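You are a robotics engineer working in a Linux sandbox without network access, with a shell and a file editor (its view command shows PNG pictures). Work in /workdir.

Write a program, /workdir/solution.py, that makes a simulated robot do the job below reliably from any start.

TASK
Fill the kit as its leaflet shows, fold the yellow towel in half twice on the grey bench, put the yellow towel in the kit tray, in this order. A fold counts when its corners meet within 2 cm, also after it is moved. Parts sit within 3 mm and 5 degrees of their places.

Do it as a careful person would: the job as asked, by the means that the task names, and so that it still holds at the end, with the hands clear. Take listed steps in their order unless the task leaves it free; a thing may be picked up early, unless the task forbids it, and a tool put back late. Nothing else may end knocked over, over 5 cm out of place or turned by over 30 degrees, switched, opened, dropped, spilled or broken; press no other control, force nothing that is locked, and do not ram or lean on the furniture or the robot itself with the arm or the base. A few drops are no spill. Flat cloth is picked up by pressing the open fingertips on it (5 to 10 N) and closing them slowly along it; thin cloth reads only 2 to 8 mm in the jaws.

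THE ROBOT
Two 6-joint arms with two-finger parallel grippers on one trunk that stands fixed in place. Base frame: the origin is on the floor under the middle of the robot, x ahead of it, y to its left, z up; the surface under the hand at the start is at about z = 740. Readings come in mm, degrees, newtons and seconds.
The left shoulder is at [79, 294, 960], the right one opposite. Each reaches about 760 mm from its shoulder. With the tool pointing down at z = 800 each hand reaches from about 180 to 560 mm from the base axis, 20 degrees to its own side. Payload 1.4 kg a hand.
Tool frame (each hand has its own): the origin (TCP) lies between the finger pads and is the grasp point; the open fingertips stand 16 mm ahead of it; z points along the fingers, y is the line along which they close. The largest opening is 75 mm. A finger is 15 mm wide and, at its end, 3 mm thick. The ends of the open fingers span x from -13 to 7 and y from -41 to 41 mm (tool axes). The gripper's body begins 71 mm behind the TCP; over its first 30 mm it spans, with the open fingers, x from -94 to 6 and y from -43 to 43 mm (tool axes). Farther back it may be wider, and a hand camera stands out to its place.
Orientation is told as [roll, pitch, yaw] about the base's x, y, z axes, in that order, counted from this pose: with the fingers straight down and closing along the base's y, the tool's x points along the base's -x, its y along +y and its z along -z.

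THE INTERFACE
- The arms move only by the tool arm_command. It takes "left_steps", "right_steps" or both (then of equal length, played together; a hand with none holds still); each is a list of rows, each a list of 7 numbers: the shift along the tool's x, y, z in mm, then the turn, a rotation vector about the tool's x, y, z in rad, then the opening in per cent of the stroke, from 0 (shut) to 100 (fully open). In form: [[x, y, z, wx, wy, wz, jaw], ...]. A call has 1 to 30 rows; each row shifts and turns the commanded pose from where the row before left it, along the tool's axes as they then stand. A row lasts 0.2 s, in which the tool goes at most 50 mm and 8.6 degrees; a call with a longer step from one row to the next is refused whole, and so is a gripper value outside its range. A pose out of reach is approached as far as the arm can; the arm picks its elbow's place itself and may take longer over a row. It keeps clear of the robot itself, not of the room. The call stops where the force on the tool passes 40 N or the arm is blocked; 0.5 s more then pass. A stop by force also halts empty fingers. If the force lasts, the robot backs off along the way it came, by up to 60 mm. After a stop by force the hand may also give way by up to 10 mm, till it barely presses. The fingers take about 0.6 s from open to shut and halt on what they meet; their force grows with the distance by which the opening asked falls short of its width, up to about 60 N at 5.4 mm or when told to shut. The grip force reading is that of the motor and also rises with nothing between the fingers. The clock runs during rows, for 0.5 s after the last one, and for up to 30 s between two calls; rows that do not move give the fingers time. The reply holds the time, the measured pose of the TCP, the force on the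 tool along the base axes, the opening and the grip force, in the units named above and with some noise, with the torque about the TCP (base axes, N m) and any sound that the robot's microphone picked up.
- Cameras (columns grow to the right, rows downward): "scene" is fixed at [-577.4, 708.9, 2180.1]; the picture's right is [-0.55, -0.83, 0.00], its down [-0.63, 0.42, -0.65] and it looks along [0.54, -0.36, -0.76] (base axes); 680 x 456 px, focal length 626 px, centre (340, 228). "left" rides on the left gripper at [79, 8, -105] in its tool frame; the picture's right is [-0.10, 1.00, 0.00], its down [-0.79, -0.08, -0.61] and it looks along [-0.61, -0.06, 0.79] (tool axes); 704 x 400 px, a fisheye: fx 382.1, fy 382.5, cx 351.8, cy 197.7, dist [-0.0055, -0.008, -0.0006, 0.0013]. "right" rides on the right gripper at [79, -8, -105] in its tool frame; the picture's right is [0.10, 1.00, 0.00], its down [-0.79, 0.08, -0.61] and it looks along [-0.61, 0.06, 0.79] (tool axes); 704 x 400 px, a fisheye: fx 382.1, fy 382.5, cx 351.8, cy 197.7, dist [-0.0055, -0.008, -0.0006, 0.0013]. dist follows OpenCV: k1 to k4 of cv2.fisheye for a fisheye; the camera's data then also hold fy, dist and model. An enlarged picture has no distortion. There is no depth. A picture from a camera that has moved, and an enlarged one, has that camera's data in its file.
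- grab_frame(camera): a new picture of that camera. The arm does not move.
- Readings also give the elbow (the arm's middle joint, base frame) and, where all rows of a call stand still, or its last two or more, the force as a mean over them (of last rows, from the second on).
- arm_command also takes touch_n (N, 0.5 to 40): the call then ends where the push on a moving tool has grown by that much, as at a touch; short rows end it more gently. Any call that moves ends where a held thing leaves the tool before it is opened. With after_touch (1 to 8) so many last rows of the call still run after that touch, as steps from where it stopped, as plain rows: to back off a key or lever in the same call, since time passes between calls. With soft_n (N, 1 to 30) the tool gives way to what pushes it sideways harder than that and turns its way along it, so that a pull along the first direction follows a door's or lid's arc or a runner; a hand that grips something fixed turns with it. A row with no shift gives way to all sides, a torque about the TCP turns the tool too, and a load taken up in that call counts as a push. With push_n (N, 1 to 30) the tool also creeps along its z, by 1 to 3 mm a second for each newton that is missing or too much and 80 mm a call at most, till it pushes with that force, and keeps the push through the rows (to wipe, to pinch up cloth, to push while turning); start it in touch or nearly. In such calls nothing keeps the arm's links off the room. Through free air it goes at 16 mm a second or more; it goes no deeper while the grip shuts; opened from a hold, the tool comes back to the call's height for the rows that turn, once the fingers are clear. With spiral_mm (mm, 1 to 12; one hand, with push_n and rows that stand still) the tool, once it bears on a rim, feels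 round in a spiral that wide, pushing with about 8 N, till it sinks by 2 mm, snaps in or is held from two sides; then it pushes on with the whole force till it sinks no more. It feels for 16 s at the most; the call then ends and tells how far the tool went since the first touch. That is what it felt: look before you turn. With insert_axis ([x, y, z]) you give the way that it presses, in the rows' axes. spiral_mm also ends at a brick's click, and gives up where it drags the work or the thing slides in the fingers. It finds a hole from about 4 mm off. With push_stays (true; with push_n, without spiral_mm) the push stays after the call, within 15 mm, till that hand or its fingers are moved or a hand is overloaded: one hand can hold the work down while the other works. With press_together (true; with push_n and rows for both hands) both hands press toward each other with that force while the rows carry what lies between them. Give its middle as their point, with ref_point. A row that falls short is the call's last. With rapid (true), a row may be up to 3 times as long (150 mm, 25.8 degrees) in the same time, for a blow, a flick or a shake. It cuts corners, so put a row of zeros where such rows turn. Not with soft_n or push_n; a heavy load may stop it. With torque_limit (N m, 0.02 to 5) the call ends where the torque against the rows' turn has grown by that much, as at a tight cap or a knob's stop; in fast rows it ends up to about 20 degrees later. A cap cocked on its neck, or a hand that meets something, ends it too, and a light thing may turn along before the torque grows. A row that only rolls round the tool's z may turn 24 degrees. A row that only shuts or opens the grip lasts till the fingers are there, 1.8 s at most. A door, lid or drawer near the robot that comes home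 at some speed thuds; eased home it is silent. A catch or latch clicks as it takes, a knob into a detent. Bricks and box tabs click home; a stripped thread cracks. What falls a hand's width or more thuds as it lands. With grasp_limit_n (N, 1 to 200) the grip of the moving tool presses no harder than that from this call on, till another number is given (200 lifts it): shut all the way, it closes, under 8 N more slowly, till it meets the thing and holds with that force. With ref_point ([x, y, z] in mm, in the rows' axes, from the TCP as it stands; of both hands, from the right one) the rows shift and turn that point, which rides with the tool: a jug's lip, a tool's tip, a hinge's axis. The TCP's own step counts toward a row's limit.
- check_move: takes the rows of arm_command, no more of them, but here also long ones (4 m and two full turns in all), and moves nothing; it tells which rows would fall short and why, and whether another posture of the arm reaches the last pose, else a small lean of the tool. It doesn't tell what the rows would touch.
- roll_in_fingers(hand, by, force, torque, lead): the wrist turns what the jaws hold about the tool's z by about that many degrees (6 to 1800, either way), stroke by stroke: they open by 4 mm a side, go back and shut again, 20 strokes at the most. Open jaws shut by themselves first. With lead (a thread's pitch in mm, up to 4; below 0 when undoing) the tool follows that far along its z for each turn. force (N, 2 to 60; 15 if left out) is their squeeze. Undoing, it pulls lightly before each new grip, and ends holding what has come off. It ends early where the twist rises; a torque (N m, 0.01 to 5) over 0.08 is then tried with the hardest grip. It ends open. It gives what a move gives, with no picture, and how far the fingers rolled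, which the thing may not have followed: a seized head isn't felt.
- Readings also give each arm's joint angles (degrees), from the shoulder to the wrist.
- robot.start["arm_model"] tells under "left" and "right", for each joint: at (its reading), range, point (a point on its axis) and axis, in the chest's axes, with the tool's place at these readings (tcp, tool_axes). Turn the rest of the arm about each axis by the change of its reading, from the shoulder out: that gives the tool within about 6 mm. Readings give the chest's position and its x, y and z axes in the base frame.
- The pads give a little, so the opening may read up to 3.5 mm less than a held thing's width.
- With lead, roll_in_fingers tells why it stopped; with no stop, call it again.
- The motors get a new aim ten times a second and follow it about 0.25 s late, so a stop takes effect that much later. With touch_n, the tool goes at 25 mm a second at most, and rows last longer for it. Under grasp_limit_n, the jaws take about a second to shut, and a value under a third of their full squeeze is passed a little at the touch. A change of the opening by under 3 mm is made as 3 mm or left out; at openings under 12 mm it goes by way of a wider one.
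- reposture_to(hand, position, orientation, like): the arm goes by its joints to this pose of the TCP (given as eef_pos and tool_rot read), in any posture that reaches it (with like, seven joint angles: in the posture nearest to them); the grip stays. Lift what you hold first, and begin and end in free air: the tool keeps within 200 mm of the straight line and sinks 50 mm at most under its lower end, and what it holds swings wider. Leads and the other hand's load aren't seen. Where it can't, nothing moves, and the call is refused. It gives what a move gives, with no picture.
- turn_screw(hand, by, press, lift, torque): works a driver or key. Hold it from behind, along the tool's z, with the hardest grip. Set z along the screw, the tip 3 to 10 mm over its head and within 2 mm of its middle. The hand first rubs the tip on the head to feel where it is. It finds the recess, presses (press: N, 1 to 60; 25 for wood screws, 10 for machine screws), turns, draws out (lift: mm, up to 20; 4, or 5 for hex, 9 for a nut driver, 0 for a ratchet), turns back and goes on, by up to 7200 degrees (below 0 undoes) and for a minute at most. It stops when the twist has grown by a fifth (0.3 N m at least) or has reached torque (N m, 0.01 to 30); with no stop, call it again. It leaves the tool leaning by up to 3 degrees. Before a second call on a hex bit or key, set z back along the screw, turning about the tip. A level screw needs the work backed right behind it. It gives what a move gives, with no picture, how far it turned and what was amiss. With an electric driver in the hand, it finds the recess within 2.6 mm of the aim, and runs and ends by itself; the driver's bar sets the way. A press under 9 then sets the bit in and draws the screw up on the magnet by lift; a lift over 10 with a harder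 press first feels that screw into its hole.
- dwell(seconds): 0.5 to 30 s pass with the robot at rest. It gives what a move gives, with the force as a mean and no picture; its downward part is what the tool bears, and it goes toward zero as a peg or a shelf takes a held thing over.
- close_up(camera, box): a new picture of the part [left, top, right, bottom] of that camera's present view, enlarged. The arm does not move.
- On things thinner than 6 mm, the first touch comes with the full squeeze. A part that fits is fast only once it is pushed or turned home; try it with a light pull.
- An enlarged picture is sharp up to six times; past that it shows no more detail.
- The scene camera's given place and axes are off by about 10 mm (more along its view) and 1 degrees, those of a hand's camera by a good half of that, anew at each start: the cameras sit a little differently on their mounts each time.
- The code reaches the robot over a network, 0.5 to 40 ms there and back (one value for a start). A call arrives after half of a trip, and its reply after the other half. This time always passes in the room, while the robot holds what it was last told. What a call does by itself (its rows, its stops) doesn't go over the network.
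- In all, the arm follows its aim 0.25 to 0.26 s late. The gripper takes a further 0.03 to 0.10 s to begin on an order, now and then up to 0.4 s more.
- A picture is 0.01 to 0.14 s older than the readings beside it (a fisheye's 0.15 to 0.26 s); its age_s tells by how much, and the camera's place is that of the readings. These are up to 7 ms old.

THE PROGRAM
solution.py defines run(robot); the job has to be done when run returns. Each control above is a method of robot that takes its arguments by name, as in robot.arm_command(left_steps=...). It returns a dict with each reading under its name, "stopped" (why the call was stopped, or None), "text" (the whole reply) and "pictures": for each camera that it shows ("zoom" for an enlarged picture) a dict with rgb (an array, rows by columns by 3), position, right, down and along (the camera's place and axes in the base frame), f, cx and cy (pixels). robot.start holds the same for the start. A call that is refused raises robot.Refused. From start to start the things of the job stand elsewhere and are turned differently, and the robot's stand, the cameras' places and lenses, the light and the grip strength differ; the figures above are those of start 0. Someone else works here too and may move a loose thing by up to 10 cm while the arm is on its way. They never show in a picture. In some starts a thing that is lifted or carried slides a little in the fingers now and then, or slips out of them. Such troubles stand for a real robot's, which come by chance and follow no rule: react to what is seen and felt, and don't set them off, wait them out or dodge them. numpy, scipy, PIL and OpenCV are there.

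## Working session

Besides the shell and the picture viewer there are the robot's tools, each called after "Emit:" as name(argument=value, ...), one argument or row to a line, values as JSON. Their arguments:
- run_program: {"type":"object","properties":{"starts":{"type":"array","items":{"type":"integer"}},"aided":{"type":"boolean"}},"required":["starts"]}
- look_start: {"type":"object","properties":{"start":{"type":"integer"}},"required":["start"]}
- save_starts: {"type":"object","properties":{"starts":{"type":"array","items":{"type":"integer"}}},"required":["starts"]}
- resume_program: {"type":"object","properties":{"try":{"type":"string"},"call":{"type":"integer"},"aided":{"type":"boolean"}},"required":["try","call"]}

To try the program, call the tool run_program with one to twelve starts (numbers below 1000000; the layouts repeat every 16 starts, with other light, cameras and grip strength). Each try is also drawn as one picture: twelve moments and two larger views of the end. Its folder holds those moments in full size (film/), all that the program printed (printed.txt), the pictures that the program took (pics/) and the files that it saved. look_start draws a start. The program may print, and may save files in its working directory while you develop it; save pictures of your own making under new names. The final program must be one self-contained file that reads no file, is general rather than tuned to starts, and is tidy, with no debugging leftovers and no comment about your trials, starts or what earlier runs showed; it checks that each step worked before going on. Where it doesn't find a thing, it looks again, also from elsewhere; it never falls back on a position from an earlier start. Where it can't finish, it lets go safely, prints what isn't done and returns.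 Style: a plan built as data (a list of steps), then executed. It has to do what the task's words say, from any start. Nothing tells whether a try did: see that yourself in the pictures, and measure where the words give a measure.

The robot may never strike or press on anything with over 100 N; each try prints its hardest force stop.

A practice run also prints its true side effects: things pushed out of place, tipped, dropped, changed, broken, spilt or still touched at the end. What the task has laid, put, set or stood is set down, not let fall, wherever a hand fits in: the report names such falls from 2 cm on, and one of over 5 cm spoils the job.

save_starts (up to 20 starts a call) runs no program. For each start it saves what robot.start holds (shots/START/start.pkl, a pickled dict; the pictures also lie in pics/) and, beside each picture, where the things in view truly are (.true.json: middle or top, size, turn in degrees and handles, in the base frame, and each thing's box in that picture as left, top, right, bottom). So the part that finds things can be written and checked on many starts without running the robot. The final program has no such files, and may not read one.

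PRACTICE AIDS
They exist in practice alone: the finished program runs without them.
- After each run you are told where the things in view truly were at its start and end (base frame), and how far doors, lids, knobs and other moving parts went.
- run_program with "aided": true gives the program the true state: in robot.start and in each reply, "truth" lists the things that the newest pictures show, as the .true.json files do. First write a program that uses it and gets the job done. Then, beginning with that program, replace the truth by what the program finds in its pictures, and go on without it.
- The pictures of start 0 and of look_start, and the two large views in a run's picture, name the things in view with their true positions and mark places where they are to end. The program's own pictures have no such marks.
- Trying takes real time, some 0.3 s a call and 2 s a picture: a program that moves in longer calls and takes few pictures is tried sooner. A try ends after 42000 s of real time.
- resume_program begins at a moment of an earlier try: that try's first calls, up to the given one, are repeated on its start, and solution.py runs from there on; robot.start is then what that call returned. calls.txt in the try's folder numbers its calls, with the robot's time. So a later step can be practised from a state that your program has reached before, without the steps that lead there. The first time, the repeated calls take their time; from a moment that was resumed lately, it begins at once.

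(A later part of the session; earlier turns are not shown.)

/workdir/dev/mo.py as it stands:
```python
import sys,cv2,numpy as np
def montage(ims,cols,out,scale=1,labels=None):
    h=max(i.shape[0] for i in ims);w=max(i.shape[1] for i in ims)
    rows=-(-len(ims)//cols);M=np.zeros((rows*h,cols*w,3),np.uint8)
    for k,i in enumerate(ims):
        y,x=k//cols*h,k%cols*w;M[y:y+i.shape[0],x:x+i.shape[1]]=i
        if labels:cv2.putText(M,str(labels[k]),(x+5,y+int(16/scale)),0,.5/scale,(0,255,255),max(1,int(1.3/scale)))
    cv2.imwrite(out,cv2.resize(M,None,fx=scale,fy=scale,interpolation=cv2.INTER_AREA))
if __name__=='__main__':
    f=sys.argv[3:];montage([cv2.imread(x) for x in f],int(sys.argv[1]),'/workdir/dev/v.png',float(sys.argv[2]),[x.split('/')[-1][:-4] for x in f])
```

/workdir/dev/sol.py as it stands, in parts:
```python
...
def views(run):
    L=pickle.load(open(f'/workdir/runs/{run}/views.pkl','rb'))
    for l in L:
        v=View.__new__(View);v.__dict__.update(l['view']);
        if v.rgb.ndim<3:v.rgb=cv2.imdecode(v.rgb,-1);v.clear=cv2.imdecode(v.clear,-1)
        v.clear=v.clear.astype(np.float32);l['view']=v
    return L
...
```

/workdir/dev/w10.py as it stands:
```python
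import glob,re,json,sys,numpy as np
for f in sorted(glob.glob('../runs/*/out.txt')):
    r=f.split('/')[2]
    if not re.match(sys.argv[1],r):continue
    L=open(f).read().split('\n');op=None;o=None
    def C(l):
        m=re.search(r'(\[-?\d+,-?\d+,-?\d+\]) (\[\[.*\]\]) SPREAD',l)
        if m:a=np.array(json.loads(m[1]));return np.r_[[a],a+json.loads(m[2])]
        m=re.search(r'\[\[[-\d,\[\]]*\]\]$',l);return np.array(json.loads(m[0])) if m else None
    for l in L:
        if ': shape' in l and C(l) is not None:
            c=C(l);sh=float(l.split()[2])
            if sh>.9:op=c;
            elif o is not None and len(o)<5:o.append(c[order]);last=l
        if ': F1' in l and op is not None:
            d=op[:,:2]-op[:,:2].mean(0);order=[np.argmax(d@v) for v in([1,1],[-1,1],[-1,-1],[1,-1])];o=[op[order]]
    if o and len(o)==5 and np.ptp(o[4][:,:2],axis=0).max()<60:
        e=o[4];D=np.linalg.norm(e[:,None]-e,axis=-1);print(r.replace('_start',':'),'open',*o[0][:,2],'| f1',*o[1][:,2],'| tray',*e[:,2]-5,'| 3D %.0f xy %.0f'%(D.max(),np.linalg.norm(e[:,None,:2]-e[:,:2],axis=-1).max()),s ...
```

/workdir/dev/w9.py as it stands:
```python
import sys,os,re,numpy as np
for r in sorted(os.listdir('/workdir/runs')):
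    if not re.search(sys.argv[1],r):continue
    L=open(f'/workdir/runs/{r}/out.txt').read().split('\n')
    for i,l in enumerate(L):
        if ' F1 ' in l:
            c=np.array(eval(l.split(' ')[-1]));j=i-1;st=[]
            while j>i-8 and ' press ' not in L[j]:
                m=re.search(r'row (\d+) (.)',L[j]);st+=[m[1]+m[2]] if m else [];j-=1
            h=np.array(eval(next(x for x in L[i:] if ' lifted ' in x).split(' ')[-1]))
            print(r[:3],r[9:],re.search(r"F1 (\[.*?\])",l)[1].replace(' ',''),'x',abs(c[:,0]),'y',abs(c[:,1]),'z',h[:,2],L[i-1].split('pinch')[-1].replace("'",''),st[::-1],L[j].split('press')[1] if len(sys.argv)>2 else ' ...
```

Emit:
run_program(
  starts=[64,65,66,67,68,69,70,71,72,73,74,77],
  aided=true,
)

```text
start 64: the program ran to its end; ended at 1480 s after 612 calls; force stops 0; side effects: none; picture: runs/167_start64/film.png
truly, at the start (base frame, mm): red plum stamp middle [372.0, -189.0, 760.0], turned 6.0 degrees; blue wave stamp middle [398.0, -303.0, 760.0], turned 167.0 degrees; green pine stamp middle [606.0, -168.0, 760.0], turned 37.0 degrees; purple iris stamp middle [316.0, -292.0, 760.0], turned 147.0 degrees; red ink jar middle [464.0, -340.0, 760.0], turned 137.0 degrees; blue ink jar middle [444.0, -231.0, 760.0], turned 59.0 degrees; green ink jar middle [509.0, -223.0, 760.0], turned 87.0 degrees; yellow towel middle [476.0, 320.0, 761.0], its own corners [[503.0, 335.0, 741.0], [512.0, 238.0, 748.0], [498.0, 262.0, 789.0], [377.0, 364.0, 741.0]], 28% lying open; grey bench top [585.0, 180.0, 740.0], turned 90.0 degrees; kit tray top [499.0, -5.0, 745.0], turned 90.0 degrees; kit tray middle [445.0, -5.0, 753.0], turned -90.0 degrees
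truly, at the end (base frame, mm): red plum stamp middle [307.0, 69.0, 765.0], turned -89.0 degrees; blue wave stamp middle [308.0, 17.0, 765.0], turned -89.0 degrees; green pine stamp middle [309.0, -35.0, 765.0], turned -89.0 degrees; purple iris stamp middle [309.0, -87.0, 765.0], turned -89.0 degrees; red ink jar middle [358.0, 56.0, 765.0], turned -176.0 degrees; blue ink jar middle [359.0, -8.0, 765.0], turned 133.0 degrees; green ink jar middle [361.0, -72.0, 765.0], turned -34.0 degrees; yellow towel middle [500.0, -10.0, 749.0], its own corners [[573.0, 71.0, 746.0], [577.0, 59.0, 746.0], [577.0, 70.0, 750.0], [574.0, 72.0, 747.0]], 26% lying open; grey bench top [585.0, 180.0, 740.0], turned 90.0 degrees; kit tray top [499.0, -6.0, 745.0], turned 91.0 degrees

start 65: the program ran to its end; ended at 1490 s after 591 calls; force stops 0; side effects: none; picture: runs/167_start65/film.png
truly, at the start (base frame, mm): red plum stamp middle [551.0, -199.0, 760.0], turned -67.0 degrees; blue wave stamp middle [334.0, -167.0, 760.0], turned 156.0 degrees; green pine stamp middle [480.0, -362.0, 760.0], turned -59.0 degrees; purple iris stamp middle [310.0, -283.0, 760.0], turned 82.0 degrees; red ink jar middle [302.0, -226.0, 760.0], turned -63.0 degrees; blue ink jar middle [540.0, -277.0, 760.0], turned -150.0 degrees; green ink jar middle [447.0, -282.0, 760.0], turned 86.0 degrees; yellow towel middle [399.0, 375.0, 759.0], its own corners [[425.0, 394.0, 741.0], [435.0, 286.0, 743.0], [425.0, 311.0, 793.0], [273.0, 464.0, 741.0]], 28% lying open; grey bench top [535.0, 180.0, 740.0], turned 90.0 degrees; kit tray top [449.0, -5.0, 745.0], turned 90.0 degrees; kit tray middle [395.0, -5.0, 753.0], turned -90.0 degrees
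truly, at the end (base frame, mm): red plum stamp middle [265.0, -274.0, 765.0], turned -90.0 degrees; blue wave stamp middle [264.0, -326.0, 765.0], turned -91.0 degrees; green pine stamp middle [264.0, -377.0, 765.0], turned -90.0 degrees; purple iris stamp middle [264.0, -430.0, 765.0], turned -91.0 degrees; red ink jar middle [316.0, -288.0, 765.0], turned -124.0 degrees; blue ink jar middle [316.0, -351.0, 765.0], turned 105.0 degrees; green ink jar middle [315.0, -416.0, 765.0], turned 131.0 degrees; yellow towel middle [337.0, 51.0, 749.0], its own corners [[393.0, 0.0, 743.0], [346.0, -98.0, 741.0], [427.0, 190.0, 741.0], [339.0, 195.0, 741.0]], 39% lying open; grey bench top [535.0, 180.0, 740.0], turned 90.0 degrees; kit tray top [454.0, -353.0, 745.0], turned 90.0 degrees; kit tray middle [400.0, -352.0, 753.0], turned -90.0 degrees

start 66: the program ran to its end; ended at 64 s after 29 calls; force stops 0; side effects: none; picture: runs/167_start66/film.png
truly, at the start (base frame, mm): red plum stamp middle [108.0, -607.0, 760.0], turned -100.0 degrees; blue wave stamp middle [163.0, -573.0, 760.0], turned -99.0 degrees; green pine stamp middle [55.0, -700.0, 760.0], turned -9.0 degrees; purple iris stamp middle [230.0, -596.0, 760.0], turned 93.0 degrees; red ink jar middle [49.0, -541.0, 760.0], turned 155.0 degrees; blue ink jar middle [270.0, -676.0, 760.0], turned 75.0 degrees; green ink jar middle [122.0, -505.0, 760.0], turned -170.0 degrees; yellow towel middle [475.0, -167.0, 760.0], its own corners [[499.0, -188.0, 742.0], [404.0, -223.0, 752.0], [433.0, -208.0, 785.0], [522.0, -24.0, 741.0]], 28% lying open; grey bench top [470.0, -357.0, 740.0], turned 45.0 degrees; kit tray top [279.0, -427.0, 745.0], turned 45.0 degrees; kit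 tray middle [240.0, -389.0, 753.0], turned -135.0 degrees
truly, at the end (base frame, mm): red plum stamp middle [108.0, -607.0, 760.0], turned -100.0 degrees; blue wave stamp middle [163.0, -573.0, 760.0], turned -99.0 degrees; green pine stamp middle [55.0, -700.0, 760.0], turned -9.0 degrees; purple iris stamp middle [230.0, -596.0, 760.0], turned 93.0 degrees; red ink jar middle [49.0, -541.0, 760.0], turned 155.0 degrees; blue ink jar middle [270.0, -676.0, 760.0], turned 75.0 degrees; green ink jar middle [122.0, -505.0, 760.0], turned -170.0 degrees; yellow towel middle [475.0, -167.0, 760.0], its own corners [[499.0, -188.0, 742.0], [404.0, -223.0, 752.0], [433.0, -208.0, 785.0], [522.0, -24.0, 741.0]], 28% lying open; grey bench top [470.0, -357.0, 740.0], turned 45.0 degrees; kit tray top [279.0, -427.0, 745.0], turned 45.0 degrees; kit tray middle [240.0, -389.0, 753.0], turned -135.0 degrees; kit leaflet middle [543.0, -526.0, 873.0], turned -126.0 degrees

start 67: the program ran to its end; ended at 1608 s after 762 calls; force stops 0; side effects: none; picture: runs/167_start67/film.png
truly, at the start (base frame, mm): red plum stamp middle [469.0, -462.0, 760.0], turned 153.0 degrees; blue wave stamp middle [343.0, -427.0, 760.0], turned -110.0 degrees; green pine stamp middle [434.0, -355.0, 760.0], turned -116.0 degrees; purple iris stamp middle [275.0, -371.0, 760.0], turned -157.0 degrees; red ink jar middle [602.0, -404.0, 760.0], turned 125.0 degrees; blue ink jar middle [350.0, -339.0, 760.0], turned 105.0 degrees; green ink jar middle [608.0, -285.0, 760.0], turned 156.0 degrees; yellow towel middle [365.0, 190.0, 760.0], its own corners [[384.0, 218.0, 741.0], [400.0, 116.0, 745.0], [392.0, 127.0, 783.0], [249.0, 248.0, 741.0]], 27%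 lying open; grey bench top [535.0, 30.0, 740.0], turned 90.0 degrees; kit tray top [449.0, -155.0, 745.0], turned 90.0 degrees; kit tray middle [395.0, -155.0, 753.0], turned -90.0 degrees
truly, at the end (base frame, mm): red plum stamp middle [267.0, -314.0, 765.0], turned -91.0 degrees; blue wave stamp middle [266.0, -366.0, 765.0], turned -91.0 degrees; green pine stamp middle [265.0, -418.0, 765.0], turned -91.0 degrees; purple iris stamp middle [264.0, -470.0, 765.0], turned -92.0 degrees; red ink jar middle [318.0, -328.0, 765.0], turned -57.0 degrees; blue ink jar middle [316.0, -393.0, 765.0], turned 43.0 degrees; green ink jar middle [315.0, -457.0, 765.0], turned -133.0 degrees; yellow towel middle [416.0, 62.0, 743.0], its own corners [[541.0, 234.0, 748.0], [586.0, -78.0, 741.0], [336.0, -100.0, 742.0], [289.0, 201.0, 741.0]], 77% lying open; grey bench top [535.0, 30.0, 740.0], turned 90.0 degrees; kit tray top [455.0, -395.0, 745.0], turned 89.0 degrees; kit tray middle [401.0, -395.0, 753.0], turned -91.0 degrees

start 68: the program ran to its end; ended at 1210 s after 525 calls; force stops 0; side effects: none; picture: runs/167_start68/film.png
truly, at the start (base frame, mm): red plum stamp middle [222.0, -255.0, 760.0], turned -29.0 degrees; blue wave stamp middle [512.0, -288.0, 760.0], turned -136.0 degrees; green pine stamp middle [409.0, -389.0, 760.0], turned -167.0 degrees; purple iris stamp middle [223.0, -311.0, 760.0], turned 173.0 degrees; red ink jar middle [353.0, -318.0, 760.0], turned -147.0 degrees; blue ink jar middle [319.0, -389.0, 760.0], turned -154.0 degrees; green ink jar middle [565.0, -317.0, 760.0], turned -4.0 degrees; yellow towel middle [437.0, 305.0, 761.0], its own corners [[471.0, 307.0, 741.0], [433.0, 221.0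, 749.0], [431.0, 230.0, 781.0], [374.0, 445.0, 741.0]], 29% lying open; grey bench top [535.0, 80.0, 740.0], turned 90.0 degrees; kit tray top [449.0, -105.0, 745.0], turned 90.0 degrees; kit tray middle [395.0, -105.0, 753.0], turned -90.0 degrees
truly, at the end (base frame, mm): red plum stamp middle [256.0, -30.0, 765.0], turned -89.0 degrees; blue wave stamp middle [257.0, -82.0, 765.0], turned -89.0 degrees; green pine stamp middle [258.0, -134.0, 765.0], turned -89.0 degrees; purple iris stamp middle [259.0, -186.0, 765.0], turned -89.0 degrees; red ink jar middle [307.0, -43.0, 765.0], turned -101.0 degrees; blue ink jar middle [309.0, -106.0, 765.0], turned -121.0 degrees; green ink jar middle [310.0, -171.0, 765.0], turned 87.0 degrees; yellow towel middle [448.0, -95.0, 749.0], its own corners [[520.0, -19.0, 747.0], [518.0, -12.0, 749.0], [523.0, -12.0, 751.0], [523.0, -15.0, 753.0]], 26% lying open; grey bench top [535.0, 80.0, 740.0], turned 90.0 degrees; kit tray top [448.0, -105.0, 745.0], turned 91.0 degrees

start 69: the program ran to its end; ended at 1079 s after 470 calls; force stops 0; side effects: none; picture: runs/167_start69/film.png
truly, at the start (base frame, mm): red plum stamp middle [360.0, -205.0, 760.0], turned 173.0 degrees; blue wave stamp middle [273.0, -396.0, 760.0], turned -114.0 degrees; green pine stamp middle [244.0, -330.0, 760.0], turned 126.0 degrees; purple iris stamp middle [524.0, -206.0, 760.0], turned -83.0 degrees; red ink jar middle [461.0, -218.0, 760.0], turned -39.0 degrees; blue ink jar middle [389.0, -298.0, 760.0], turned 16.0 degrees; green ink jar middle [490.0, -306.0, 760.0], turned -45.0 degrees; yellow towel middle [417.0, 367.0, 758.0], its own corners [[447.0, 371.0, 741.0], [404.0, 270.0, 746.0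], [405.0, 291.0, 772.0], [363.0, 505.0, 741.0]], 28% lying open; grey bench top [535.0, 130.0, 740.0], turned 90.0 degrees; kit tray top [449.0, -55.0, 745.0], turned 90.0 degrees; kit tray middle [395.0, -55.0, 753.0], turned -90.0 degrees; kit leaflet middle [687.0, 28.0, 873.0], turned -88.0 degrees
truly, at the end (base frame, mm): red plum stamp middle [257.0, 19.0, 765.0], turned -89.0 degrees; blue wave stamp middle [259.0, -33.0, 765.0], turned -89.0 degrees; green pine stamp middle [259.0, -85.0, 765.0], turned -89.0 degrees; purple iris stamp middle [259.0, -137.0, 765.0], turned -89.0 degrees; red ink jar middle [308.0, 5.0, 765.0], turned 35.0 degrees; blue ink jar middle [309.0, -58.0, 765.0], turned 95.0 degrees; green ink jar middle [310.0, -122.0, 765.0], turned -28.0 degrees; yellow towel middle [448.0, -57.0, 749.0], its own corners [[524.0, 18.0, 746.0], [511.0, 29.0, 747.0], [520.0, 26.0, 747.0], [517.0, 22.0, 749.0]], 26% lying open; grey bench top [535.0, 130.0, 740.0], turned 90.0 degrees; kit tray top [448.0, -56.0, 745.0], turned 91.0 degrees

start 70: the program ran to its end; ended at 1547 s after 657 calls; force stops 0; side effects: none; picture: runs/167_start70/film.png
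truly, at the start (base frame, mm): red plum stamp middle [323.0, -384.0, 760.0], turned 69.0 degrees; blue wave stamp middle [600.0, -374.0, 760.0], turned -72.0 degrees; green pine stamp middle [373.0, -404.0, 760.0], turned 176.0 degrees; purple iris stamp middle [329.0, -480.0, 760.0], turned 167.0 degrees; red ink jar middle [482.0, -445.0, 760.0], turned 16.0 degrees; blue ink jar middle [387.0, -516.0, 760.0], turned 17.0 degrees; green ink jar middle [554.0, -443.0, 760.0], turned 67.0 degrees; yellow towel middle [415.0, 136.0, 760.0], its own corners [[443.0, 154.0, 741.0], [408.0, 50.0, 752.0], [431.0, 61.0, 792.0], [341.0, 261.0, 741.0]], 26% lying open; grey bench top [585.0, -20.0, 740.0], turned 90.0 degrees; kit tray top [499.0, -205.0, 745.0], turned 90.0 degrees; kit tray middle [445.0, -205.0, 753.0], turned -90.0 degrees
truly, at the end (base frame, mm): red plum stamp middle [316.0, -318.0, 765.0], turned -89.0 degrees; blue wave stamp middle [316.0, -370.0, 765.0], turned -91.0 degrees; green pine stamp middle [314.0, -421.0, 765.0], turned -90.0 degrees; purple iris stamp middle [313.0, -473.0, 765.0], turned -91.0 degrees; red ink jar middle [365.0, -333.0, 765.0], turned 31.0 degrees; blue ink jar middle [365.0, -396.0, 765.0], turned 76.0 degrees; green ink jar middle [365.0, -460.0, 765.0], turned -23.0 degrees; yellow towel middle [390.0, 67.0, 748.0], its own corners [[366.0, -112.0, 741.0], [512.0, -40.0, 751.0], [415.0, 202.0, 742.0], [452.0, 207.0, 741.0]], 43% lying open; grey bench top [585.0, -20.0, 740.0], turned 90.0 degrees; kit tray top [504.0, -398.0, 745.0], turned 89.0 degrees; kit tray middle [450.0, -398.0, 753.0], turned -91.0 degrees

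start 71: the program ran to its end; ended at 1304 s after 556 calls; force stops 0; side effects: none; picture: runs/167_start71/film.png
truly, at the start (base frame, mm): red plum stamp middle [451.0, -370.0, 760.0], turned 154.0 degrees; blue wave stamp middle [568.0, -199.0, 760.0], turned -55.0 degrees; green pine stamp middle [654.0, -255.0, 760.0], turned 27.0 degrees; purple iris stamp middle [410.0, -156.0, 760.0], turned -72.0 degrees; red ink jar middle [733.0, -231.0, 760.0], turned -146.0 degrees; blue ink jar middle [548.0, -281.0, 760.0], turned 126.0 degrees; green ink jar middle [435.0, -262.0, 760.0], turned 105.0 degrees; yellow towel middle [435.0, 380.0, 759.0], its own corners [[459.0, 392.0, 741.0], [424.0, 290.0, 741.0], [448.0, 324.0, 782.0], [360.0, 477.0, 741.0]], 24% lying open; grey bench top [635.0, 180.0, 740.0], turned 90.0 degrees; kit tray top [549.0, -5.0, 745.0], turned 90.0 degrees; kit tray middle [495.0, -5.0, 753.0], turned -90.0 degrees
truly, at the end (base frame, mm): red plum stamp middle [364.0, -279.0, 765.0], turned -90.0 degrees; blue wave stamp middle [364.0, -331.0, 765.0], turned -90.0 degrees; green pine stamp middle [363.0, -383.0, 765.0], turned -90.0 degrees; purple iris stamp middle [362.0, -436.0, 765.0], turned -90.0 degrees; red ink jar middle [415.0, -294.0, 765.0], turned -128.0 degrees; blue ink jar middle [415.0, -358.0, 765.0], turned -58.0 degrees; green ink jar middle [415.0, -421.0, 765.0], turned 147.0 degrees; yellow towel middle [492.0, 214.0, 751.0], its own corners [[456.0, 381.0, 741.0], [427.0, 137.0, 764.0], [447.0, 89.0, 741.0], [444.0, 130.0, 771.0]], 30% lying open; grey bench top [635.0, 180.0, 740.0], turned 90.0 degrees; kit tray top [553.0, -358.0, 745.0], turned 90.0 degrees; kit tray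 middle [499.0, -358.0, 753.0], turned -90.0 degrees

start 72: the program ran to its end; ended at 1246 s after 556 calls; force stops 0; side effects: none; picture: runs/167_start72/film.png
truly, at the start (base frame, mm): red plum stamp middle [343.0, -158.0, 760.0], turned 76.0 degrees; blue wave stamp middle [552.0, -302.0, 760.0], turned 144.0 degrees; green pine stamp middle [519.0, -199.0, 760.0], turned -107.0 degrees; purple iris stamp middle [243.0, -331.0, 760.0], turned -58.0 degrees; red ink jar middle [257.0, -247.0, 760.0], turned 100.0 degrees; blue ink jar middle [355.0, -340.0, 760.0], turned -173.0 degrees; green ink jar middle [413.0, -175.0, 760.0], turned 115.0 degrees; yellow towel middle [368.0, 375.0, 763.0], its own corners [[394.0, 387.0, 743.0], [395.0, 290.0, 752.0], [360.0, 301.0, 776.0], [282.0, 472.0, 741.0]], 25% lying open; grey bench top [535.0, 180.0, 740.0], turned 90.0 degrees; kit tray top [449.0, -5.0, 745.0], turned 90.0 degrees; kit tray middle [395.0, -5.0, 753.0], turned -90.0 degrees
truly, at the end (base frame, mm): red plum stamp middle [253.0, 67.0, 765.0], turned -89.0 degrees; blue wave stamp middle [254.0, 15.0, 765.0], turned -89.0 degrees; green pine stamp middle [255.0, -37.0, 765.0], turned -89.0 degrees; purple iris stamp middle [257.0, -89.0, 765.0], turned -89.0 degrees; red ink jar middle [304.0, 54.0, 765.0], turned 99.0 degrees; blue ink jar middle [305.0, -9.0, 765.0], turned -122.0 degrees; green ink jar middle [306.0, -74.0, 765.0], turned 170.0 degrees; yellow towel middle [451.0, -8.0, 750.0], its own corners [[522.0, 79.0, 750.0], [516.0, 67.0, 770.0], [528.0, 61.0, 746.0], [511.0, 81.0, 746.0]], 26% lying open; grey bench top [535.0, 180.0, 740.0], turned 90.0 degrees; kit tray top [445.0, -7.0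, 745.0], turned 91.0 degrees

start 73: the program ran to its end; ended at 1349 s after 542 calls; force stops 0; side effects: none; picture: runs/167_start73/film.png
truly, at the start (base frame, mm): red plum stamp middle [506.0, -339.0, 760.0], turned -142.0 degrees; blue wave stamp middle [296.0, -207.0, 760.0], turned 104.0 degrees; green pine stamp middle [530.0, -241.0, 760.0], turned 134.0 degrees; purple iris stamp middle [349.0, -208.0, 760.0], turned -15.0 degrees; red ink jar middle [324.0, -272.0, 760.0], turned -87.0 degrees; blue ink jar middle [428.0, -254.0, 760.0], turned 73.0 degrees; green ink jar middle [313.0, -339.0, 760.0], turned -12.0 degrees; yellow towel middle [367.0, 284.0, 762.0], its own corners [[390.0, 289.0, 741.0], [382.0, 202.0, 741.0], [358.0, 213.0, 796.0], [301.0, 408.0, 741.0]], 28% lying open; grey bench top [535.0, 130.0, 740.0], turned 90.0 degrees; kit tray top [449.0, -55.0, 745.0], turned 90.0 degrees; kit tray middle [395.0, -55.0, 753.0], turned -90.0 degrees; kit leaflet middle [728.0, -31.0, 873.0], turned -99.0 degrees
truly, at the end (base frame, mm): red plum stamp middle [265.0, -314.0, 765.0], turned -91.0 degrees; blue wave stamp middle [264.0, -366.0, 765.0], turned -91.0 degrees; green pine stamp middle [263.0, -418.0, 765.0], turned -91.0 degrees; purple iris stamp middle [261.0, -471.0, 765.0], turned -91.0 degrees; red ink jar middle [316.0, -329.0, 765.0], turned 16.0 degrees; blue ink jar middle [314.0, -394.0, 765.0], turned 12.0 degrees; green ink jar middle [312.0, -458.0, 765.0], turned -29.0 degrees; yellow towel middle [492.0, 15.0, 752.0], its own corners [[457.0, 233.0, 747.0], [444.0, -9.0, 744.0], [459.0, -192.0, 741.0], [509.0, 97.0, 762.0]], 30% lying open; grey bench top [535.0, 130.0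, 740.0], turned 90.0 degrees; kit tray top [453.0, -395.0, 745.0], turned 89.0 degrees; kit tray middle [399.0, -394.0, 753.0], turned -91.0 degrees; kit leaflet middle [728.0, -31.0, 873.0], turned -99.0 degrees

start 74: the program ran to its end; ended at 1383 s after 640 calls; force stops 0; side effects: none; picture: runs/167_start74/film.png
truly, at the start (base frame, mm): red plum stamp middle [310.0, -403.0, 760.0], turned -28.0 degrees; blue wave stamp middle [598.0, -376.0, 760.0], turned -109.0 degrees; green pine stamp middle [544.0, -471.0, 760.0], turned -115.0 degrees; purple iris stamp middle [427.0, -497.0, 760.0], turned 57.0 degrees; red ink jar middle [487.0, -341.0, 760.0], turned 179.0 degrees; blue ink jar middle [467.0, -406.0, 760.0], turned -47.0 degrees; green ink jar middle [683.0, -385.0, 760.0], turned 134.0 degrees; yellow towel middle [446.0, 258.0, 761.0], its own corners [[474.0, 273.0, 741.0], [459.0, 171.0, 755.0], [434.0, 174.0, 765.0], [379.0, 389.0, 741.0]], 27% lying open; grey bench top [585.0, 30.0, 740.0], turned 90.0 degrees; kit tray top [499.0, -155.0, 745.0], turned 90.0 degrees; kit tray middle [445.0, -155.0, 753.0], turned -90.0 degrees
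truly, at the end (base frame, mm): red plum stamp middle [311.0, -83.0, 765.0], turned -89.0 degrees; blue wave stamp middle [312.0, -135.0, 765.0], turned -89.0 degrees; green pine stamp middle [313.0, -187.0, 765.0], turned -89.0 degrees; purple iris stamp middle [313.0, -239.0, 765.0], turned -88.0 degrees; red ink jar middle [362.0, -96.0, 765.0], turned 118.0 degrees; blue ink jar middle [363.0, -161.0, 765.0], turned -30.0 degrees; green ink jar middle [364.0, -224.0, 765.0], turned 133.0 degrees; yellow towel middle [497.0, -160.0, 749.0], its own corners [[568.0, -80.0, 746.0], [562.0, -72.0, 746.0], [558.0, -72.0, 750.0], [559.0, -75.0, 752.0]], 27% lying open; grey bench top [585.0, 30.0, 740.0], turned 90.0 degrees; kit tray top [502.0, -158.0, 745.0], turned 91.0 degrees

start 77: the program ran to its end; ended at 1289 s after 548 calls; force stops 0; side effects: none; picture: runs/167_start77/film.png
truly, at the start (base frame, mm): red plum stamp middle [718.0, -157.0, 760.0], turned -113.0 degrees; blue wave stamp middle [350.0, -208.0, 760.0], turned 11.0 degrees; green pine stamp middle [687.0, -241.0, 760.0], turned -31.0 degrees; purple iris stamp middle [463.0, -267.0, 760.0], turned -54.0 degrees; red ink jar middle [565.0, -260.0, 760.0], turned 40.0 degrees; blue ink jar middle [496.0, -368.0, 760.0], turned 31.0 degrees; green ink jar middle [362.0, -284.0, 760.0], turned -12.0 degrees; yellow towel middle [428.0, 282.0, 761.0], its own corners [[457.0, 287.0, 741.0], [433.0, 188.0, 755.0], [425.0, 210.0, 794.0], [332.0, 401.0, 741.0]], 28% lying open; grey bench top [585.0, 130.0, 740.0], turned 90.0 degrees; kit tray top [499.0, -55.0, 745.0], turned 90.0 degrees; kit tray middle [445.0, -55.0, 753.0], turned -90.0 degrees
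truly, at the end (base frame, mm): red plum stamp middle [313.0, -315.0, 765.0], turned -92.0 degrees; blue wave stamp middle [312.0, -367.0, 765.0], turned -91.0 degrees; green pine stamp middle [311.0, -418.0, 765.0], turned -92.0 degrees; purple iris stamp middle [310.0, -471.0, 765.0], turned -91.0 degrees; red ink jar middle [363.0, -330.0, 765.0], turned -65.0 degrees; blue ink jar middle [363.0, -393.0, 765.0], turned 75.0 degrees; green ink jar middle [361.0, -457.0, 765.0], turned 62.0 degrees; yellow towel middle [368.0, 13.0, 749.0], its own corners [[292.0, -122.0, 741.0], [297.0, -15.0, 741.0], [337.0, 198.0, 741.0], [560.0, -3.0, 742.0]], 55% lying open; grey bench top [585.0, 130.0, 740.0], turned 90.0 degrees; kit tray top [502.0, -397.0, 745.0], turned 89.0 degrees; kit tray middle [448.0, -396.0, 753.0], turned -91.0 degrees
```

```bash
cd /workdir && python3 sm.py ^167
```

```text
167_start64 .28 T .5 H293 .62 H258 .82 S305x331/8 S309x332/7 S311x333/8 FLIP H269 <<377:the towel does not lie flat>> .72 H264 .75 S260x329/24 S239x326/37 S313x333/6 U F1@527(157x337/6 e5,9) F2@568(114x158/3 e23) TRAY@587(164x159/5 e13) t2083
167_start65 .29 T .45 H348 .42 H181 .57 H200 .72 H243 .86 S309x326/9 S311x329/6 S311x331/9 FLIP H260 <<425:the towel does not lie flat>> .71 H263 .83 S274x327/28 S312x334/5 F1@527(152x332/8 e10,44) <<528:the towel's corners do not meet>> .47 H231 .48 H260 .37 <<590:590: FAIL spread the towel CAP>> t2353
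167_start66 <<29:tray is nowhere to be seen>> t68
167_start67 .27 T .44 H336 .43 H209 .72 H265 .75 S250x316/20 S250x304/20 S253x315/16 S255x310/12 S255x307/11 <<705:the towel does not lie flat>> .75 H239 .68 H247 .75 t2210
167_start68 .3 T .5 H181 .5 H245 .69 H256 .77 S274x325/17 Rb S301x324/10 S304x326/11 S307x329/8 F1@437(157x338/2 e3,3) F2@483(206x156/5 e11) TRAY@501(171x159/6 e9) t1649
167_start69 .27 T .47 H248 .74 H199 .74 S292x315/18 S312x334/5 F1@385(159x337/3 e3,18) F2@428(99x158/5 e29) TRAY@446(171x158/10 e17) t1394
167_start70 .27 T .6 H238 .73 S216x322/27 S264x323/16 S288x325/19 S305x327/9 S312x330/8 F1@467(156x341/18 e10,14) <<468:the towel's corners do not meet>> .49 H241 .75 S265x328/29 S241x330/27 S294x327/17 S310x332/6 F1@589(154x338/11 e7,28) <<590:the towel's corners do not meet>> .49 x H235 .38 H254 .41 <<656:656: FAIL spread the towel CAP>> t2312
167_start71 .24 T .35 H348 .37 H178 .4 H290 .33 T .4 x H130 .38 H335 .4 H206 .45 T .3 <<555:555: FAIL spread the towel CAP>> t2257
167_start72 .25 T .31 T .45 H275 .51 H248 .64 H252 .71 H250 .93 S303x331/8 F1@469(160x337/3 e7,23) F2@514(133x156/4 e29) TRAY@532(163x157/7 e27) t1912
167_start73 .28 T .47 H329 .43 H223 .63 H218 .76 H192 .57 T .48 Rb <<421:not get where they were sent>> .2 T x .34 H256 .23 T .32 H281 .27 <<541:541: FAIL spread the towel CAP>> t2368
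167_start74 Rb Rb Rb Rb Rb Rb Rb Rb Rb Rb Rb Rb Rb Rb Rb Rb .27 T .57 H253 .5 H182 .69 H242 .88 S310x328/8 S312x331/13 S312x330/9 S313x334/14 S315x334/4 F1@556(158x337/5 e4,7) F2@598(96x161/6 e17) TRAY@616(171x161/6 e13) t1857
167_start77 .29 T .32 H211 .28 T .38 H254 .43 H266 .32 H269 .39 T .39 H272 .39 H230 .52 H200 .54 <<547:547: FAIL spread the towel CAP>> t2381
```

```bash
cd /workdir && python3 sm.py ^165 | cut -c1-330; python3 sm.py ^164 | cut -c1-330; diff <(sed -n '/^def trail_out/,/^def rim_grips/p' dev/src165/i_fold.py) <(sed -n '/^def trail_out/,/^def rim_grips/p' src/i_fold.py); diff <(sed -n '/^def ahead/,/^def trail_out/p' dev/src165/i_fold.py) <(sed -n '/^def ahead/,/^def trail_out/p' src/i_fold.py)
```

```text
165_start32 .28 T .37 H252 .39 H172 .37 H290 .44 T .46 H191 .48 H319 .46 H214 .39 T .49 H219 .6 H113 .64 H231 .81 S310x300/30 S312x303/27 S313x334/3 t2493
165_start33 .28 T .45 H241 .78 S273x332/24 S297x332/16 S302x333/14 S299x332/16 S296x334/16 <<352:the towel does not lie flat>> .93 H270 .76 S296x334/9 S295x334/15 S304x337/8 h6/9 F1@453(159x337/3 e6,10) F2@496(100x157/2 e18) TRAY@514(173x157/7 e14) t1359
165_start35 .27 T .45 H327 .45 H237 .84 S271x320/31 S276x318/25 <<505:the towel does not lie flat>> .83 H264 .85 S296x327/21 S302x329/14 S303x331/13 S306x332/11 S310x331/7 h3/14 F1@639(159x337/4 e2,9) F2@678(92x157/4 e21) TRAY@696(171x158/6 e12) t1698
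165_start36 .28 T .54 H182 .38 x H276 .39 H210 .48 T .43 H290 .53 H237 .76 S252x300/16 S66x148/69 S307x272/35 S321x296/24 S332x310/6 h14/6 U h1/7 F1@596(168x312/3 e5,9) F2@639(92x162/6 e23) TRAY@659(161x172/10 e12) t2136
165_start37 .28 T .47 H283 .35 H214 .52 H320 .43 T .58 H277 .5 H204 .73 S269x317/32 S300x333/35 STOP@502: S302x333/44 STOP@514: S295x329/40 <<520:the towel does not lie flat>> .88 H265 .73 STOP@559: S260x348/22 S312x330/12 S313x331/16 STOP@595: S312x334/20 S313x333/20 <<618:the towel does not lie flat>> .98 H263 .89 S306x336/23 
165_start38 .26 T .52 H308 .45 H199 .39 H287 .47 T .47 H242 .65 H228 .85 S309x329/5 h1/4 F1@516(156x341/10 e11,30) F2@560(99x159/4 e18) TRAY@579(169x162/7 e13) t1844
165_start39 .25 T .4 H296 .38 H222 .4 H239 .4 T .31 T .51 H224 .81 S276x315/24 S311x331/8 h119/8 U U <<553:the towel's corners cannot be reached>> .84 H299 .56 H260 .77 S261x324/23 S308x326/27 S308x330/127 <<661:the towel does not lie flat>> .69 H233 .76 S303x327/12 S308x328/5 t2458
165_start40 .26 T .54 H254 .61 H233 .71 H255 .73 S265x318/29 S294x319/28 FLIP H253 <<420:the towel does not lie flat>> .71 H263 .74 S224x322/26 S228x321/19 S224x325/18 S230x332/16 <<499:the towel does not lie flat>> .72 H264 .86 S311x333/7 h7/15 F1@588(158x336/5 e4,8) F2@630(123x158/4 e25) TRAY@648(166x157/4 e15) t2070
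165_start41 .27 T .56 H266 .7 H264 .86 S308x336/7 h1/1 F1@358(157x343/25 e13,21) <<359:the towel's corners do not meet>> .49 H296 .41 H235 .48 H258 .51 T .58 H213 .83 H268 .79 S305x332/12 S317x336/12 S316x336/10 S314x334/10 STOP@568: S314x334/10 h3/1 F1@621(154x341/9 e11,29) F2@667(299x155/9 e22) TRAY@686(174x158/7 e26) t2584
165_start42 .28 T .44 H170 .53 H135 .77 H250 .92 S330x312/11 S331x313/9 FLIP H238 <<391:the towel does not lie flat>> .7 H240 .82 S292x310/18 S298x312/6 S296x312/12 FLIP H243 <<491:the towel does not lie flat>> .75 H252 .94 S324x315/11 S328x316/5 h16/4 U h5/5 F1@682(165x317/5 e4,7) F2@727(82x164/4 e18) TRAY@745(156x168/8 e9) t24
165_start45 .29 T .46 H194 .54 H204 .74 H264 .9 S311x334/14 S311x330/15 S309x332/9 FLIP H247 <<447:the towel does not lie flat>> .67 H264 .71 H258 .75 S241x328/26 S253x331/14 S266x330/10 Rb S285x330/14 <<558:the towel does not lie flat>> .88 H259 .86 S297x329/13 S311x332/7 h1/17 F1@667(158x338/3 e4,6) F2@712(338x155/3 e20) TRAY@
165_start46 .25 T .5 H230 .86 S299x321/18 S311x334/20 S308x333/16 S308x332/17 <<436:the towel does not lie flat>> .97 H266 .9 S285x326/26 S270x319/21 S308x333/20 S308x336/22 S309x334/23 <<537:the towel does not lie flat>> .97 H268 .82 S309x336/14 S311x335/10 S312x335/8 h4/10 F1@655(156x333/3 e7,13) F2@697(111x156/7 e25) TRAY@715
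11c11
<         side = np.sign(wrapped(inward - work.facing))
---
>         side = np.sign(wrapped(inward))
20c20,21
<     end = ahead(work, 370, -110, 90) if side > 0 else ahead(work, 430, 400, -105)
---
>     x, y = max(work.left.shoulder[0] + 370, BENCH[0, 0] + 120), ahead(work, 360, 50)[1, 3]
>     end = pose([x, y - 160, 0], yawed(90)) if side > 0 else pose([x + 60, y + 350, 0], yawed(-105))
29c30
<     middle = ahead(work, open_ground(work), 50, 180 * (abs(wrapped(trailing - work.facing)) > 90))
---
>     middle = ahead(work, open_ground(work), 50, 180 * (abs(wrapped(trailing - forward(work))) > 90))
2,3c2,12
<     """The frame on the bench that faces as the robot does, so far ahead and to the left of the point between its shoulders."""
<     return pose(raised((work.left.shoulder + work.right.shoulder) / 2), yawed(work.facing)) @ pose([x, y, 0], yawed(yaw))
---
>     """The frame on the bench so far ahead and to the left of the point between the robot's shoulders.
> 
>     The more askew the robot stands, the nearer that point is taken to the shoulder that is at the bench.
>     """
>     middle = pose(raised((work.left.shoulder + work.right.shoulder) / 2), yawed(work.facing))
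>     askew = np.sin(np.radians(work.facing)) ** 3
>     return middle @ pose([280 * abs(askew), -850 * askew, 0], yawed(35 * askew)) @ pose([x, y, 0], yawed(yaw))
> 
> 
> def forward(work):
>     return heading(ahead(work, 0, 0)[:3, 0])
11,37d19
< def slide_tray(work, goal):
<     """Take the tray by its side wall and slide it to this pose."""
<     arm, wall = work.right, np.array([-15, TRAY_WALL / 2 - TRAY_HALF[1], 11])
<     work.park(work.left)
<     for _ in range(4):
<         refind_tray(work, arm)
<         distance, angle = gap(work.tray, goal)
<         if distance < 12 and angle < 5:
<             return
<         leans = np.arange(-20, 45, 4)
<         grips = tip_pose(wall, hand_axes(0, leans))
<         room = np.min([hand_room(work, arm, tray @ grips, 30) for tray in (work.tray, goal)], 0)
<         grip = grips[np.argmax(np.minimum(room, 1) - 0.01 * abs(leans))]
<         arm.jaw = 30
<         work.swing(arm, shifted(work.tray @ grip, 35 * UP))
<         work.move({arm: [work.tray @ grip]}, step=10)
<         work.set_jaws({arm: 0}, grasp_limit_n=40)
<         if arm.width > TRAY_WALL / 3:
<             work.move({arm: [goal @ grip]}, step=12, rest=1)
<             work.settle({arm: goal @ grip}, 4)
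<             work.bear_down([arm], 0)
<             work.tray = levelled(arm.tool @ inverse(grip))
<         work.set_jaws({arm: 30})
<         work.move({arm: [shifted(arm.tool, 50 * UP)]}, step=15)
<     raise Failure("the tray would not slide")
< 
< 
40,41c22,23
<     y = np.clip(ahead(work, 380, -400)[1, 3], BENCH[0, 1] + 0.75 * TRAY_HALF[1], 0)
<     slide_tray(work, pose([0, y, 0]))
---
>     last = BENCH[0, 1] + 0.75 * TRAY_HALF[1]
>     slide_tray(work, uncovered(work, np.clip(work.right.shoulder[1] - 100, last, 0), last, 30))
```

```bash
cd /workdir && cat runs/167_start66/out.txt | head -40; grep -h -A0 "tip \|uncurl" runs/167_*/out.txt | cut -c1-220; cd dev; python3 w9.py ^167; python3 w10.py ^167
```

```text
29: FAILURE the kit tray is nowhere to be seen
29: real time 68
460: tip 7.05 [-2.0, -5.34] [264. 207. 227.] [162. 214.] [[-173,-101,4],[140,-121,1],[160,214,11],[-147,223,17]]
460: uncurl 34 ['l', -48, 15, 0] [161.7 213.7]
--
496: tip -0.96 [-2.0, -2.0] [231. 208. 212.] [160. 222.] [[-168,-102,4],[147,-113,1],[158,224,1],[-152,223,17]]
--
499: tip 0.84 [-4.0, -4.0] [300. 199. 210.] [178. 203.] [[-159,-105,1],[155,-128,1],[180,204,1],[-124,222,15]]
--
410: tip -1.66 [-4.0, -8.0] [262. 251. 213.] [173. 328.] [[175,-6,3],[-134,4,10],[-139,338,1],[174,328,1]]
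--
359: tip 0.0 [-4.0, -8.0] [271. 257. 158.] [193. 255.] [[178,-78,12],[-134,-69,3],[-123,265,3],[187,254,1]]
--
441: tip 2.08 [-4.0, -6.0] [299. 209. 176.] [160. 433.] [[163,102,4],[-150,99,1],[-151,432,1],[164,435,1]]
--
561: tip -0.81 [-6.35, -8.0] [290. 226. 177.] [205. 433.] [[178,101,1],[-136,124,1],[-105,456,1],[209,436,1]]
--
443: tip 4.25 [-8.0, -6.0] [289. 262. 130.] [182. 219.] [[-117,220,3],[172,212,21],[185,-114,7],[-126,-108,15]]
--
530: tip 3.42 [-6.0, -8.0] [287. 250. 184.] [174. 416.] [[162,88,4],[-155,96,1],[-134,431,1],[177,422,4]]
167 64 ['l',88,0,0,'r',88,0,0] x [137 138 138 123] y [167 169 167 161] z [36 29 30 41]  l, 2.2 r, 2.2 [] 
167 65 ['r',86,3,0,'l',86,0,0] x [138 139 131  90] y [156 160 176 167] z [37 33 57 76]  r, 2.3 l, 2.6 [] 
167 68 ['r',90,0,0,'l',90,0,0] x [132 141 140 133] y [170 161 173 168] z [35 37 30 35]  r, 2.4 l, 2.4 [] 
167 69 ['l',88,0,0,'r',88,0,0] x [127 144 138 134] y [169 166 169 161] z [39 33 29 35]  l, 2.2 r, 2.2 [] 
167 70 ['r',90,0,0,'l',90,0,0] x [130 145 124 134] y [171 160 177 163] z [34 32 51 38]  r, 2.4 l, 2.2 [] 
167 70 ['l',85,0,0,'r',85,0,0] x [136 142 135 126] y [167 169 169 169] z [29 26 49 34]  l, 2.4 r, 2.3 [] 
167 72 ['r',90,0,0,'l',90,0,0] x [137 127 134 135] y [166 156 171 167] z [35 42 31 34]  r, 2.2 l, 2.4 [] 
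167 74 ['r',87,3,0,'l',87,0,0] x [137 139 134 138] y [164 168 166 171] z [36 33 34 33]  r, 2.5 l, 2.5 [] 
167:64 open 1 17 4 1 | f1 2 1 1 2 | tray 5 2 1 1 | 3D 13 xy 13 [[0,11],[-2,13],[-4,12]]
167:68 open 1 1 10 3 | f1 3 2 1 3 | tray 8 6 4 2 | 3D 9 xy 8 [[3,3],[3,7],[-2,7]]
167:69 open 1 3 3 12 | f1 2 1 1 18 | tray 4 2 2 1 | 3D 17 xy 17 [[-7,4],[-3,8],[-13,11]]
167:72 open 21 3 15 7 | f1 22 2 1 8 | tray 25 6 1 1 | 3D 27 xy 25 [[-11,7],[-5,17],[-16,19]]
167:74 open 4 1 1 4 | f1 5 1 6 7 | tray 7 5 1 1 | 3D 13 xy 12 [[-8,4],[-9,8],[-5,8]]
```

```bash
cd /workdir && for s in 65 70 72; do echo == $s; grep -n "tip \|tent\|F1\|lifted\|hung\|laid\|free\|shape" runs/167_start$s/out.txt | awk '/tip /{p=8} p>0{print; p--}' | cut -c1-260; done; cat dev/v7.py
```

```text
== 65
184:499: tip 0.84 [-4.0, -4.0] [300. 199. 210.] [178. 203.] [[-159,-105,1],[155,-128,1],[180,204,1],[-124,222,15]]
187:509: tent [[-0., 133., 2.], [-2., -132., 1.]] [[-140,-166,1],[138,-167,1],[139,170,1],[-129,163,15]]
189:513: F1 ['r', 86, 3, 0, 'l', 86, 0, 0] [[1., 134., 13.], [1., -132., 7.]] [[-138,-156,1],[139,-160,1],[131,176,1],[-90,167,15]]
190:514: lifted ['l', 85, 1, 0, 'r', 86, 2, 0] [[-2., 137., 177.], [-0., -134., 176.]] [[-3,-155,37],[14,-155,33],[-18,177,57],[-60,141,76]]
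192:516: hung 2.6/11.7N z152 2.3/12.4N z150 [[159,-143,10],[168,-143,7],[145,190,30],[101,153,50]]
193:517: laid 2.6/12.2N z15 2.6/12.8N z10 [[74,-143,1],[84,-145,1],[68,190,1],[29,167,1]]
194:521: free 0.0/39.5N z109 0.0/39.3N z110 [[74,-143,1],[84,-144,1],[69,190,1],[30,168,1]]
196:527: shape 0.48 [4. 20.] 1 [152. 332.] 8 [-2, 4, 6, 4] [[74,-143,1],[84,-144,1],[69,190,1],[30,168,1]]
== 70
130:441: tip 2.08 [-4.0, -6.0] [299. 209. 176.] [160. 433.] [[163,102,4],[-150,99,1],[-151,432,1],[164,435,1]]
133:450: tent [[6., 132., 3.], [1., -129., -0.]] [[145,-164,5],[-143,-165,1],[-132,172,1],[146,170,1]]
135:454: F1 ['r', 90, 0, 0, 'l', 90, 0, 0] [[7., 132., 10.], [-5., -132., 5.]] [[130,-171,5],[-145,-160,1],[-124,177,1],[134,163,1]]
136:455: lifted ['l', 90, 1, 0, 'r', 91, 0, -5] [[-2., 136., 175.], [0., -133., 176.]] [[16,-167,34],[6,-159,32],[16,176,51],[46,151,38]]
138:457: hung 2.2/11.7N z145 2.4/12.2N z145 [[136,39,8],[127,49,1],[137,384,13],[160,361,4]]
139:458: laid 2.2/12.0N z10 2.4/11.9N z8 [[40,37,5],[43,46,1],[36,384,1],[39,370,3]]
140:462: free 0.0/37.9N z108 0.0/36.1N z110 [[40,37,5],[43,46,1],[38,383,1],[41,369,3]]
142:467: shape 0.49 [-27. 209.] -4 [156. 341.] 18 [3, 3, 18, 8] [[40,37,5],[43,46,1],[38,383,1],[41,369,3]]
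181:561: tip -0.81 [-6.35, -8.0] [290. 226. 177.] [205. 433.] [[178,101,1],[-136,124,1],[-105,456,1],[209,436,1]]
184:572: tent [[-0., -130., 3.], [3., 130., -1.]] [[-138,169,1],[145,169,1],[135,-169,1],[-139,-169,1]]
186:576: F1 ['l', 85, 0, 0, 'r', 85, 0, 0] [[0., -129., 9.], [1., 132., 9.]] [[-136,167,1],[142,169,1],[135,-169,1],[-126,-169,1]]
187:577: lifted ['l', 85, -1, -8, 'r', 85, 0, -15] [[-1., 132., 175.], [-1., -131., 173.]] [[7,-166,29],[0,-158,26],[4,176,49],[20,162,34]]
189:579: hung 2.4/8.9N z151 2.3/12.3N z149 [[130,41,5],[125,48,2],[133,383,20],[152,368,5]]
190:580: laid 2.4/9.3N z10 2.3/12.2N z9 [[46,46,3],[48,53,1],[10,388,1],[36,381,1]]
191:584: free 0.0/35.7N z109 0.0/37.2N z110 [[46,46,3],[48,53,1],[9,389,1],[36,381,1]]
193:589: shape 0.49 [-33. 214.] 0 [154. 338.] 11 [1, 4, 11, -3] [[46,46,3],[48,53,1],[9,389,1],[36,381,1]]
== 72
154:443: tip 4.25 [-8.0, -6.0] [289. 262. 130.] [182. 219.] [[-117,220,3],[172,212,21],[185,-114,7],[-126,-108,15]]
157:452: tent [[-3., 135., -2.], [-2., -135., 0.]] [[-140,165,5],[128,158,21],[140,-169,7],[-135,-167,15]]
159:456: F1 ['r', 90, 0, 0, 'l', 90, 0, 0] [[0., 134., 4.], [-1., -136., 8.]] [[-137,166,4],[127,156,21],[134,-171,7],[-135,-167,15]]
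160:457: lifted ['l', 89, 0, 0, 'r', 90, -1, 0] [[3., 137., 175.], [1., -138., 175.]] [[2,166,35],[24,157,42],[11,-168,31],[-17,-161,34]]
162:459: hung 2.4/11.9N z147 2.2/12.6N z147 [[178,180,7],[197,172,14],[195,-155,5],[165,-144,3]]
163:460: laid 2.4/12.3N z10 2.2/12.3N z8 [[92,180,2],[87,169,22],[96,-154,9],[95,-153,1]]
164:464: free 0.0/37.4N z108 0.0/38.8N z109 [[92,181,2],[87,170,22],[95,-153,8],[94,-152,1]]
166:469: shape 0.51 [17. 15.] -1 [160. 337.] 3 [4, 2, 1, 4] [[92,181,2],[87,170,22],[95,-153,8],[94,-152,1]]
import sys,os
exec(open('/workdir/dev/sol.py').read())
from mo import montage
ims=[];lab=[]
for a in sys.argv[4:]:
    s,ns=a.split(':');r=f'{sys.argv[1]}_start{s}';V=[l for l in views(r) if l['tag']=='towel']
    for n in ns.split(','):
        k=max(i for i,l in enumerate(V) if l['n']<=int(n));j=k
        while j>0 and 'shape' not in V[j-1]:j-=1
        for l in V[j:k+1][:int(os.environ.get('M',2))]:
            v=l['view'];im=np.ascontiguousarray(v.rgb[...,::-1])
            if 'shape' in V[k]:cv2.polylines(im,[np.int32(v.project(raised(V[k]['shape'],2)))],True,(255,0,0),1)
            ims.append(im);lab.append(f"s{s} {l['n']} ({k-j+1})")
montage(ims,int(sys.argv[2]),'v.png',float(sys.argv[3]),lab)
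```

```bash
cd /workdir/dev && cat vt.py; cat > v8.py <<'E'
import sys,os
exec(open('/workdir/dev/sol.py').read())
from mo import montage
ims=[];lab=[]
for a in sys.argv[4:]:
    s,ns=a.split(':');r=f'{sys.argv[1]}_start{s}';V=views(r)
    for n in ns.split(','):
        lo,hi=(n.split('-')*2)[:2]
        for l in V:
            if int(lo)<=l['n']<=int(hi):
                ims.append(np.ascontiguousarray(l['view'].rgb[...,::-1]));lab.append(f"s{s} {l['n']} {l['tag']}")
montage(ims,int(sys.argv[2]),'v.png',float(sys.argv[3]),lab)
E
python3 v8.py 167 3 0.75 65:499,509-512 70:441,450-453,561,572-575 72:443,452-455
```

```text
import sys,os
exec(open('/workdir/dev/sol.py').read())
from mo import montage
runs=sorted(os.listdir('/workdir/runs'))
R=runs[-int(sys.argv[1]):] if sys.argv[1].isdigit() and len(sys.argv[1])<3 else [r for r in runs if re.search(sys.argv[1],r)]
ims=[];lab=[]
for r in R:
    for l in views(r):
        if l['tag'] in sys.argv[2].split(','):
            im=l['view'].rgb[...,::-1];k=min(704/im.shape[1],400/im.shape[0]);im=cv2.resize(im,None,fx=k,fy=k,interpolation=cv2.INTER_AREA)[:400,:704];o=np.zeros((400,704,3),np.uint8);o[:im.shape[0],:im.shape[1]]=im;ims.append(o);lab.append(f"{r[:3]}s{r[9:]} {l['n']}")
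s=eval('slice(%s)'%sys.argv[5]) if len(sys.argv)>5 else slice(None)
montage(ims[s],min(len(ims[s]),int(sys.argv[3])),'v.png',float(sys.argv[4]),lab[s])
```

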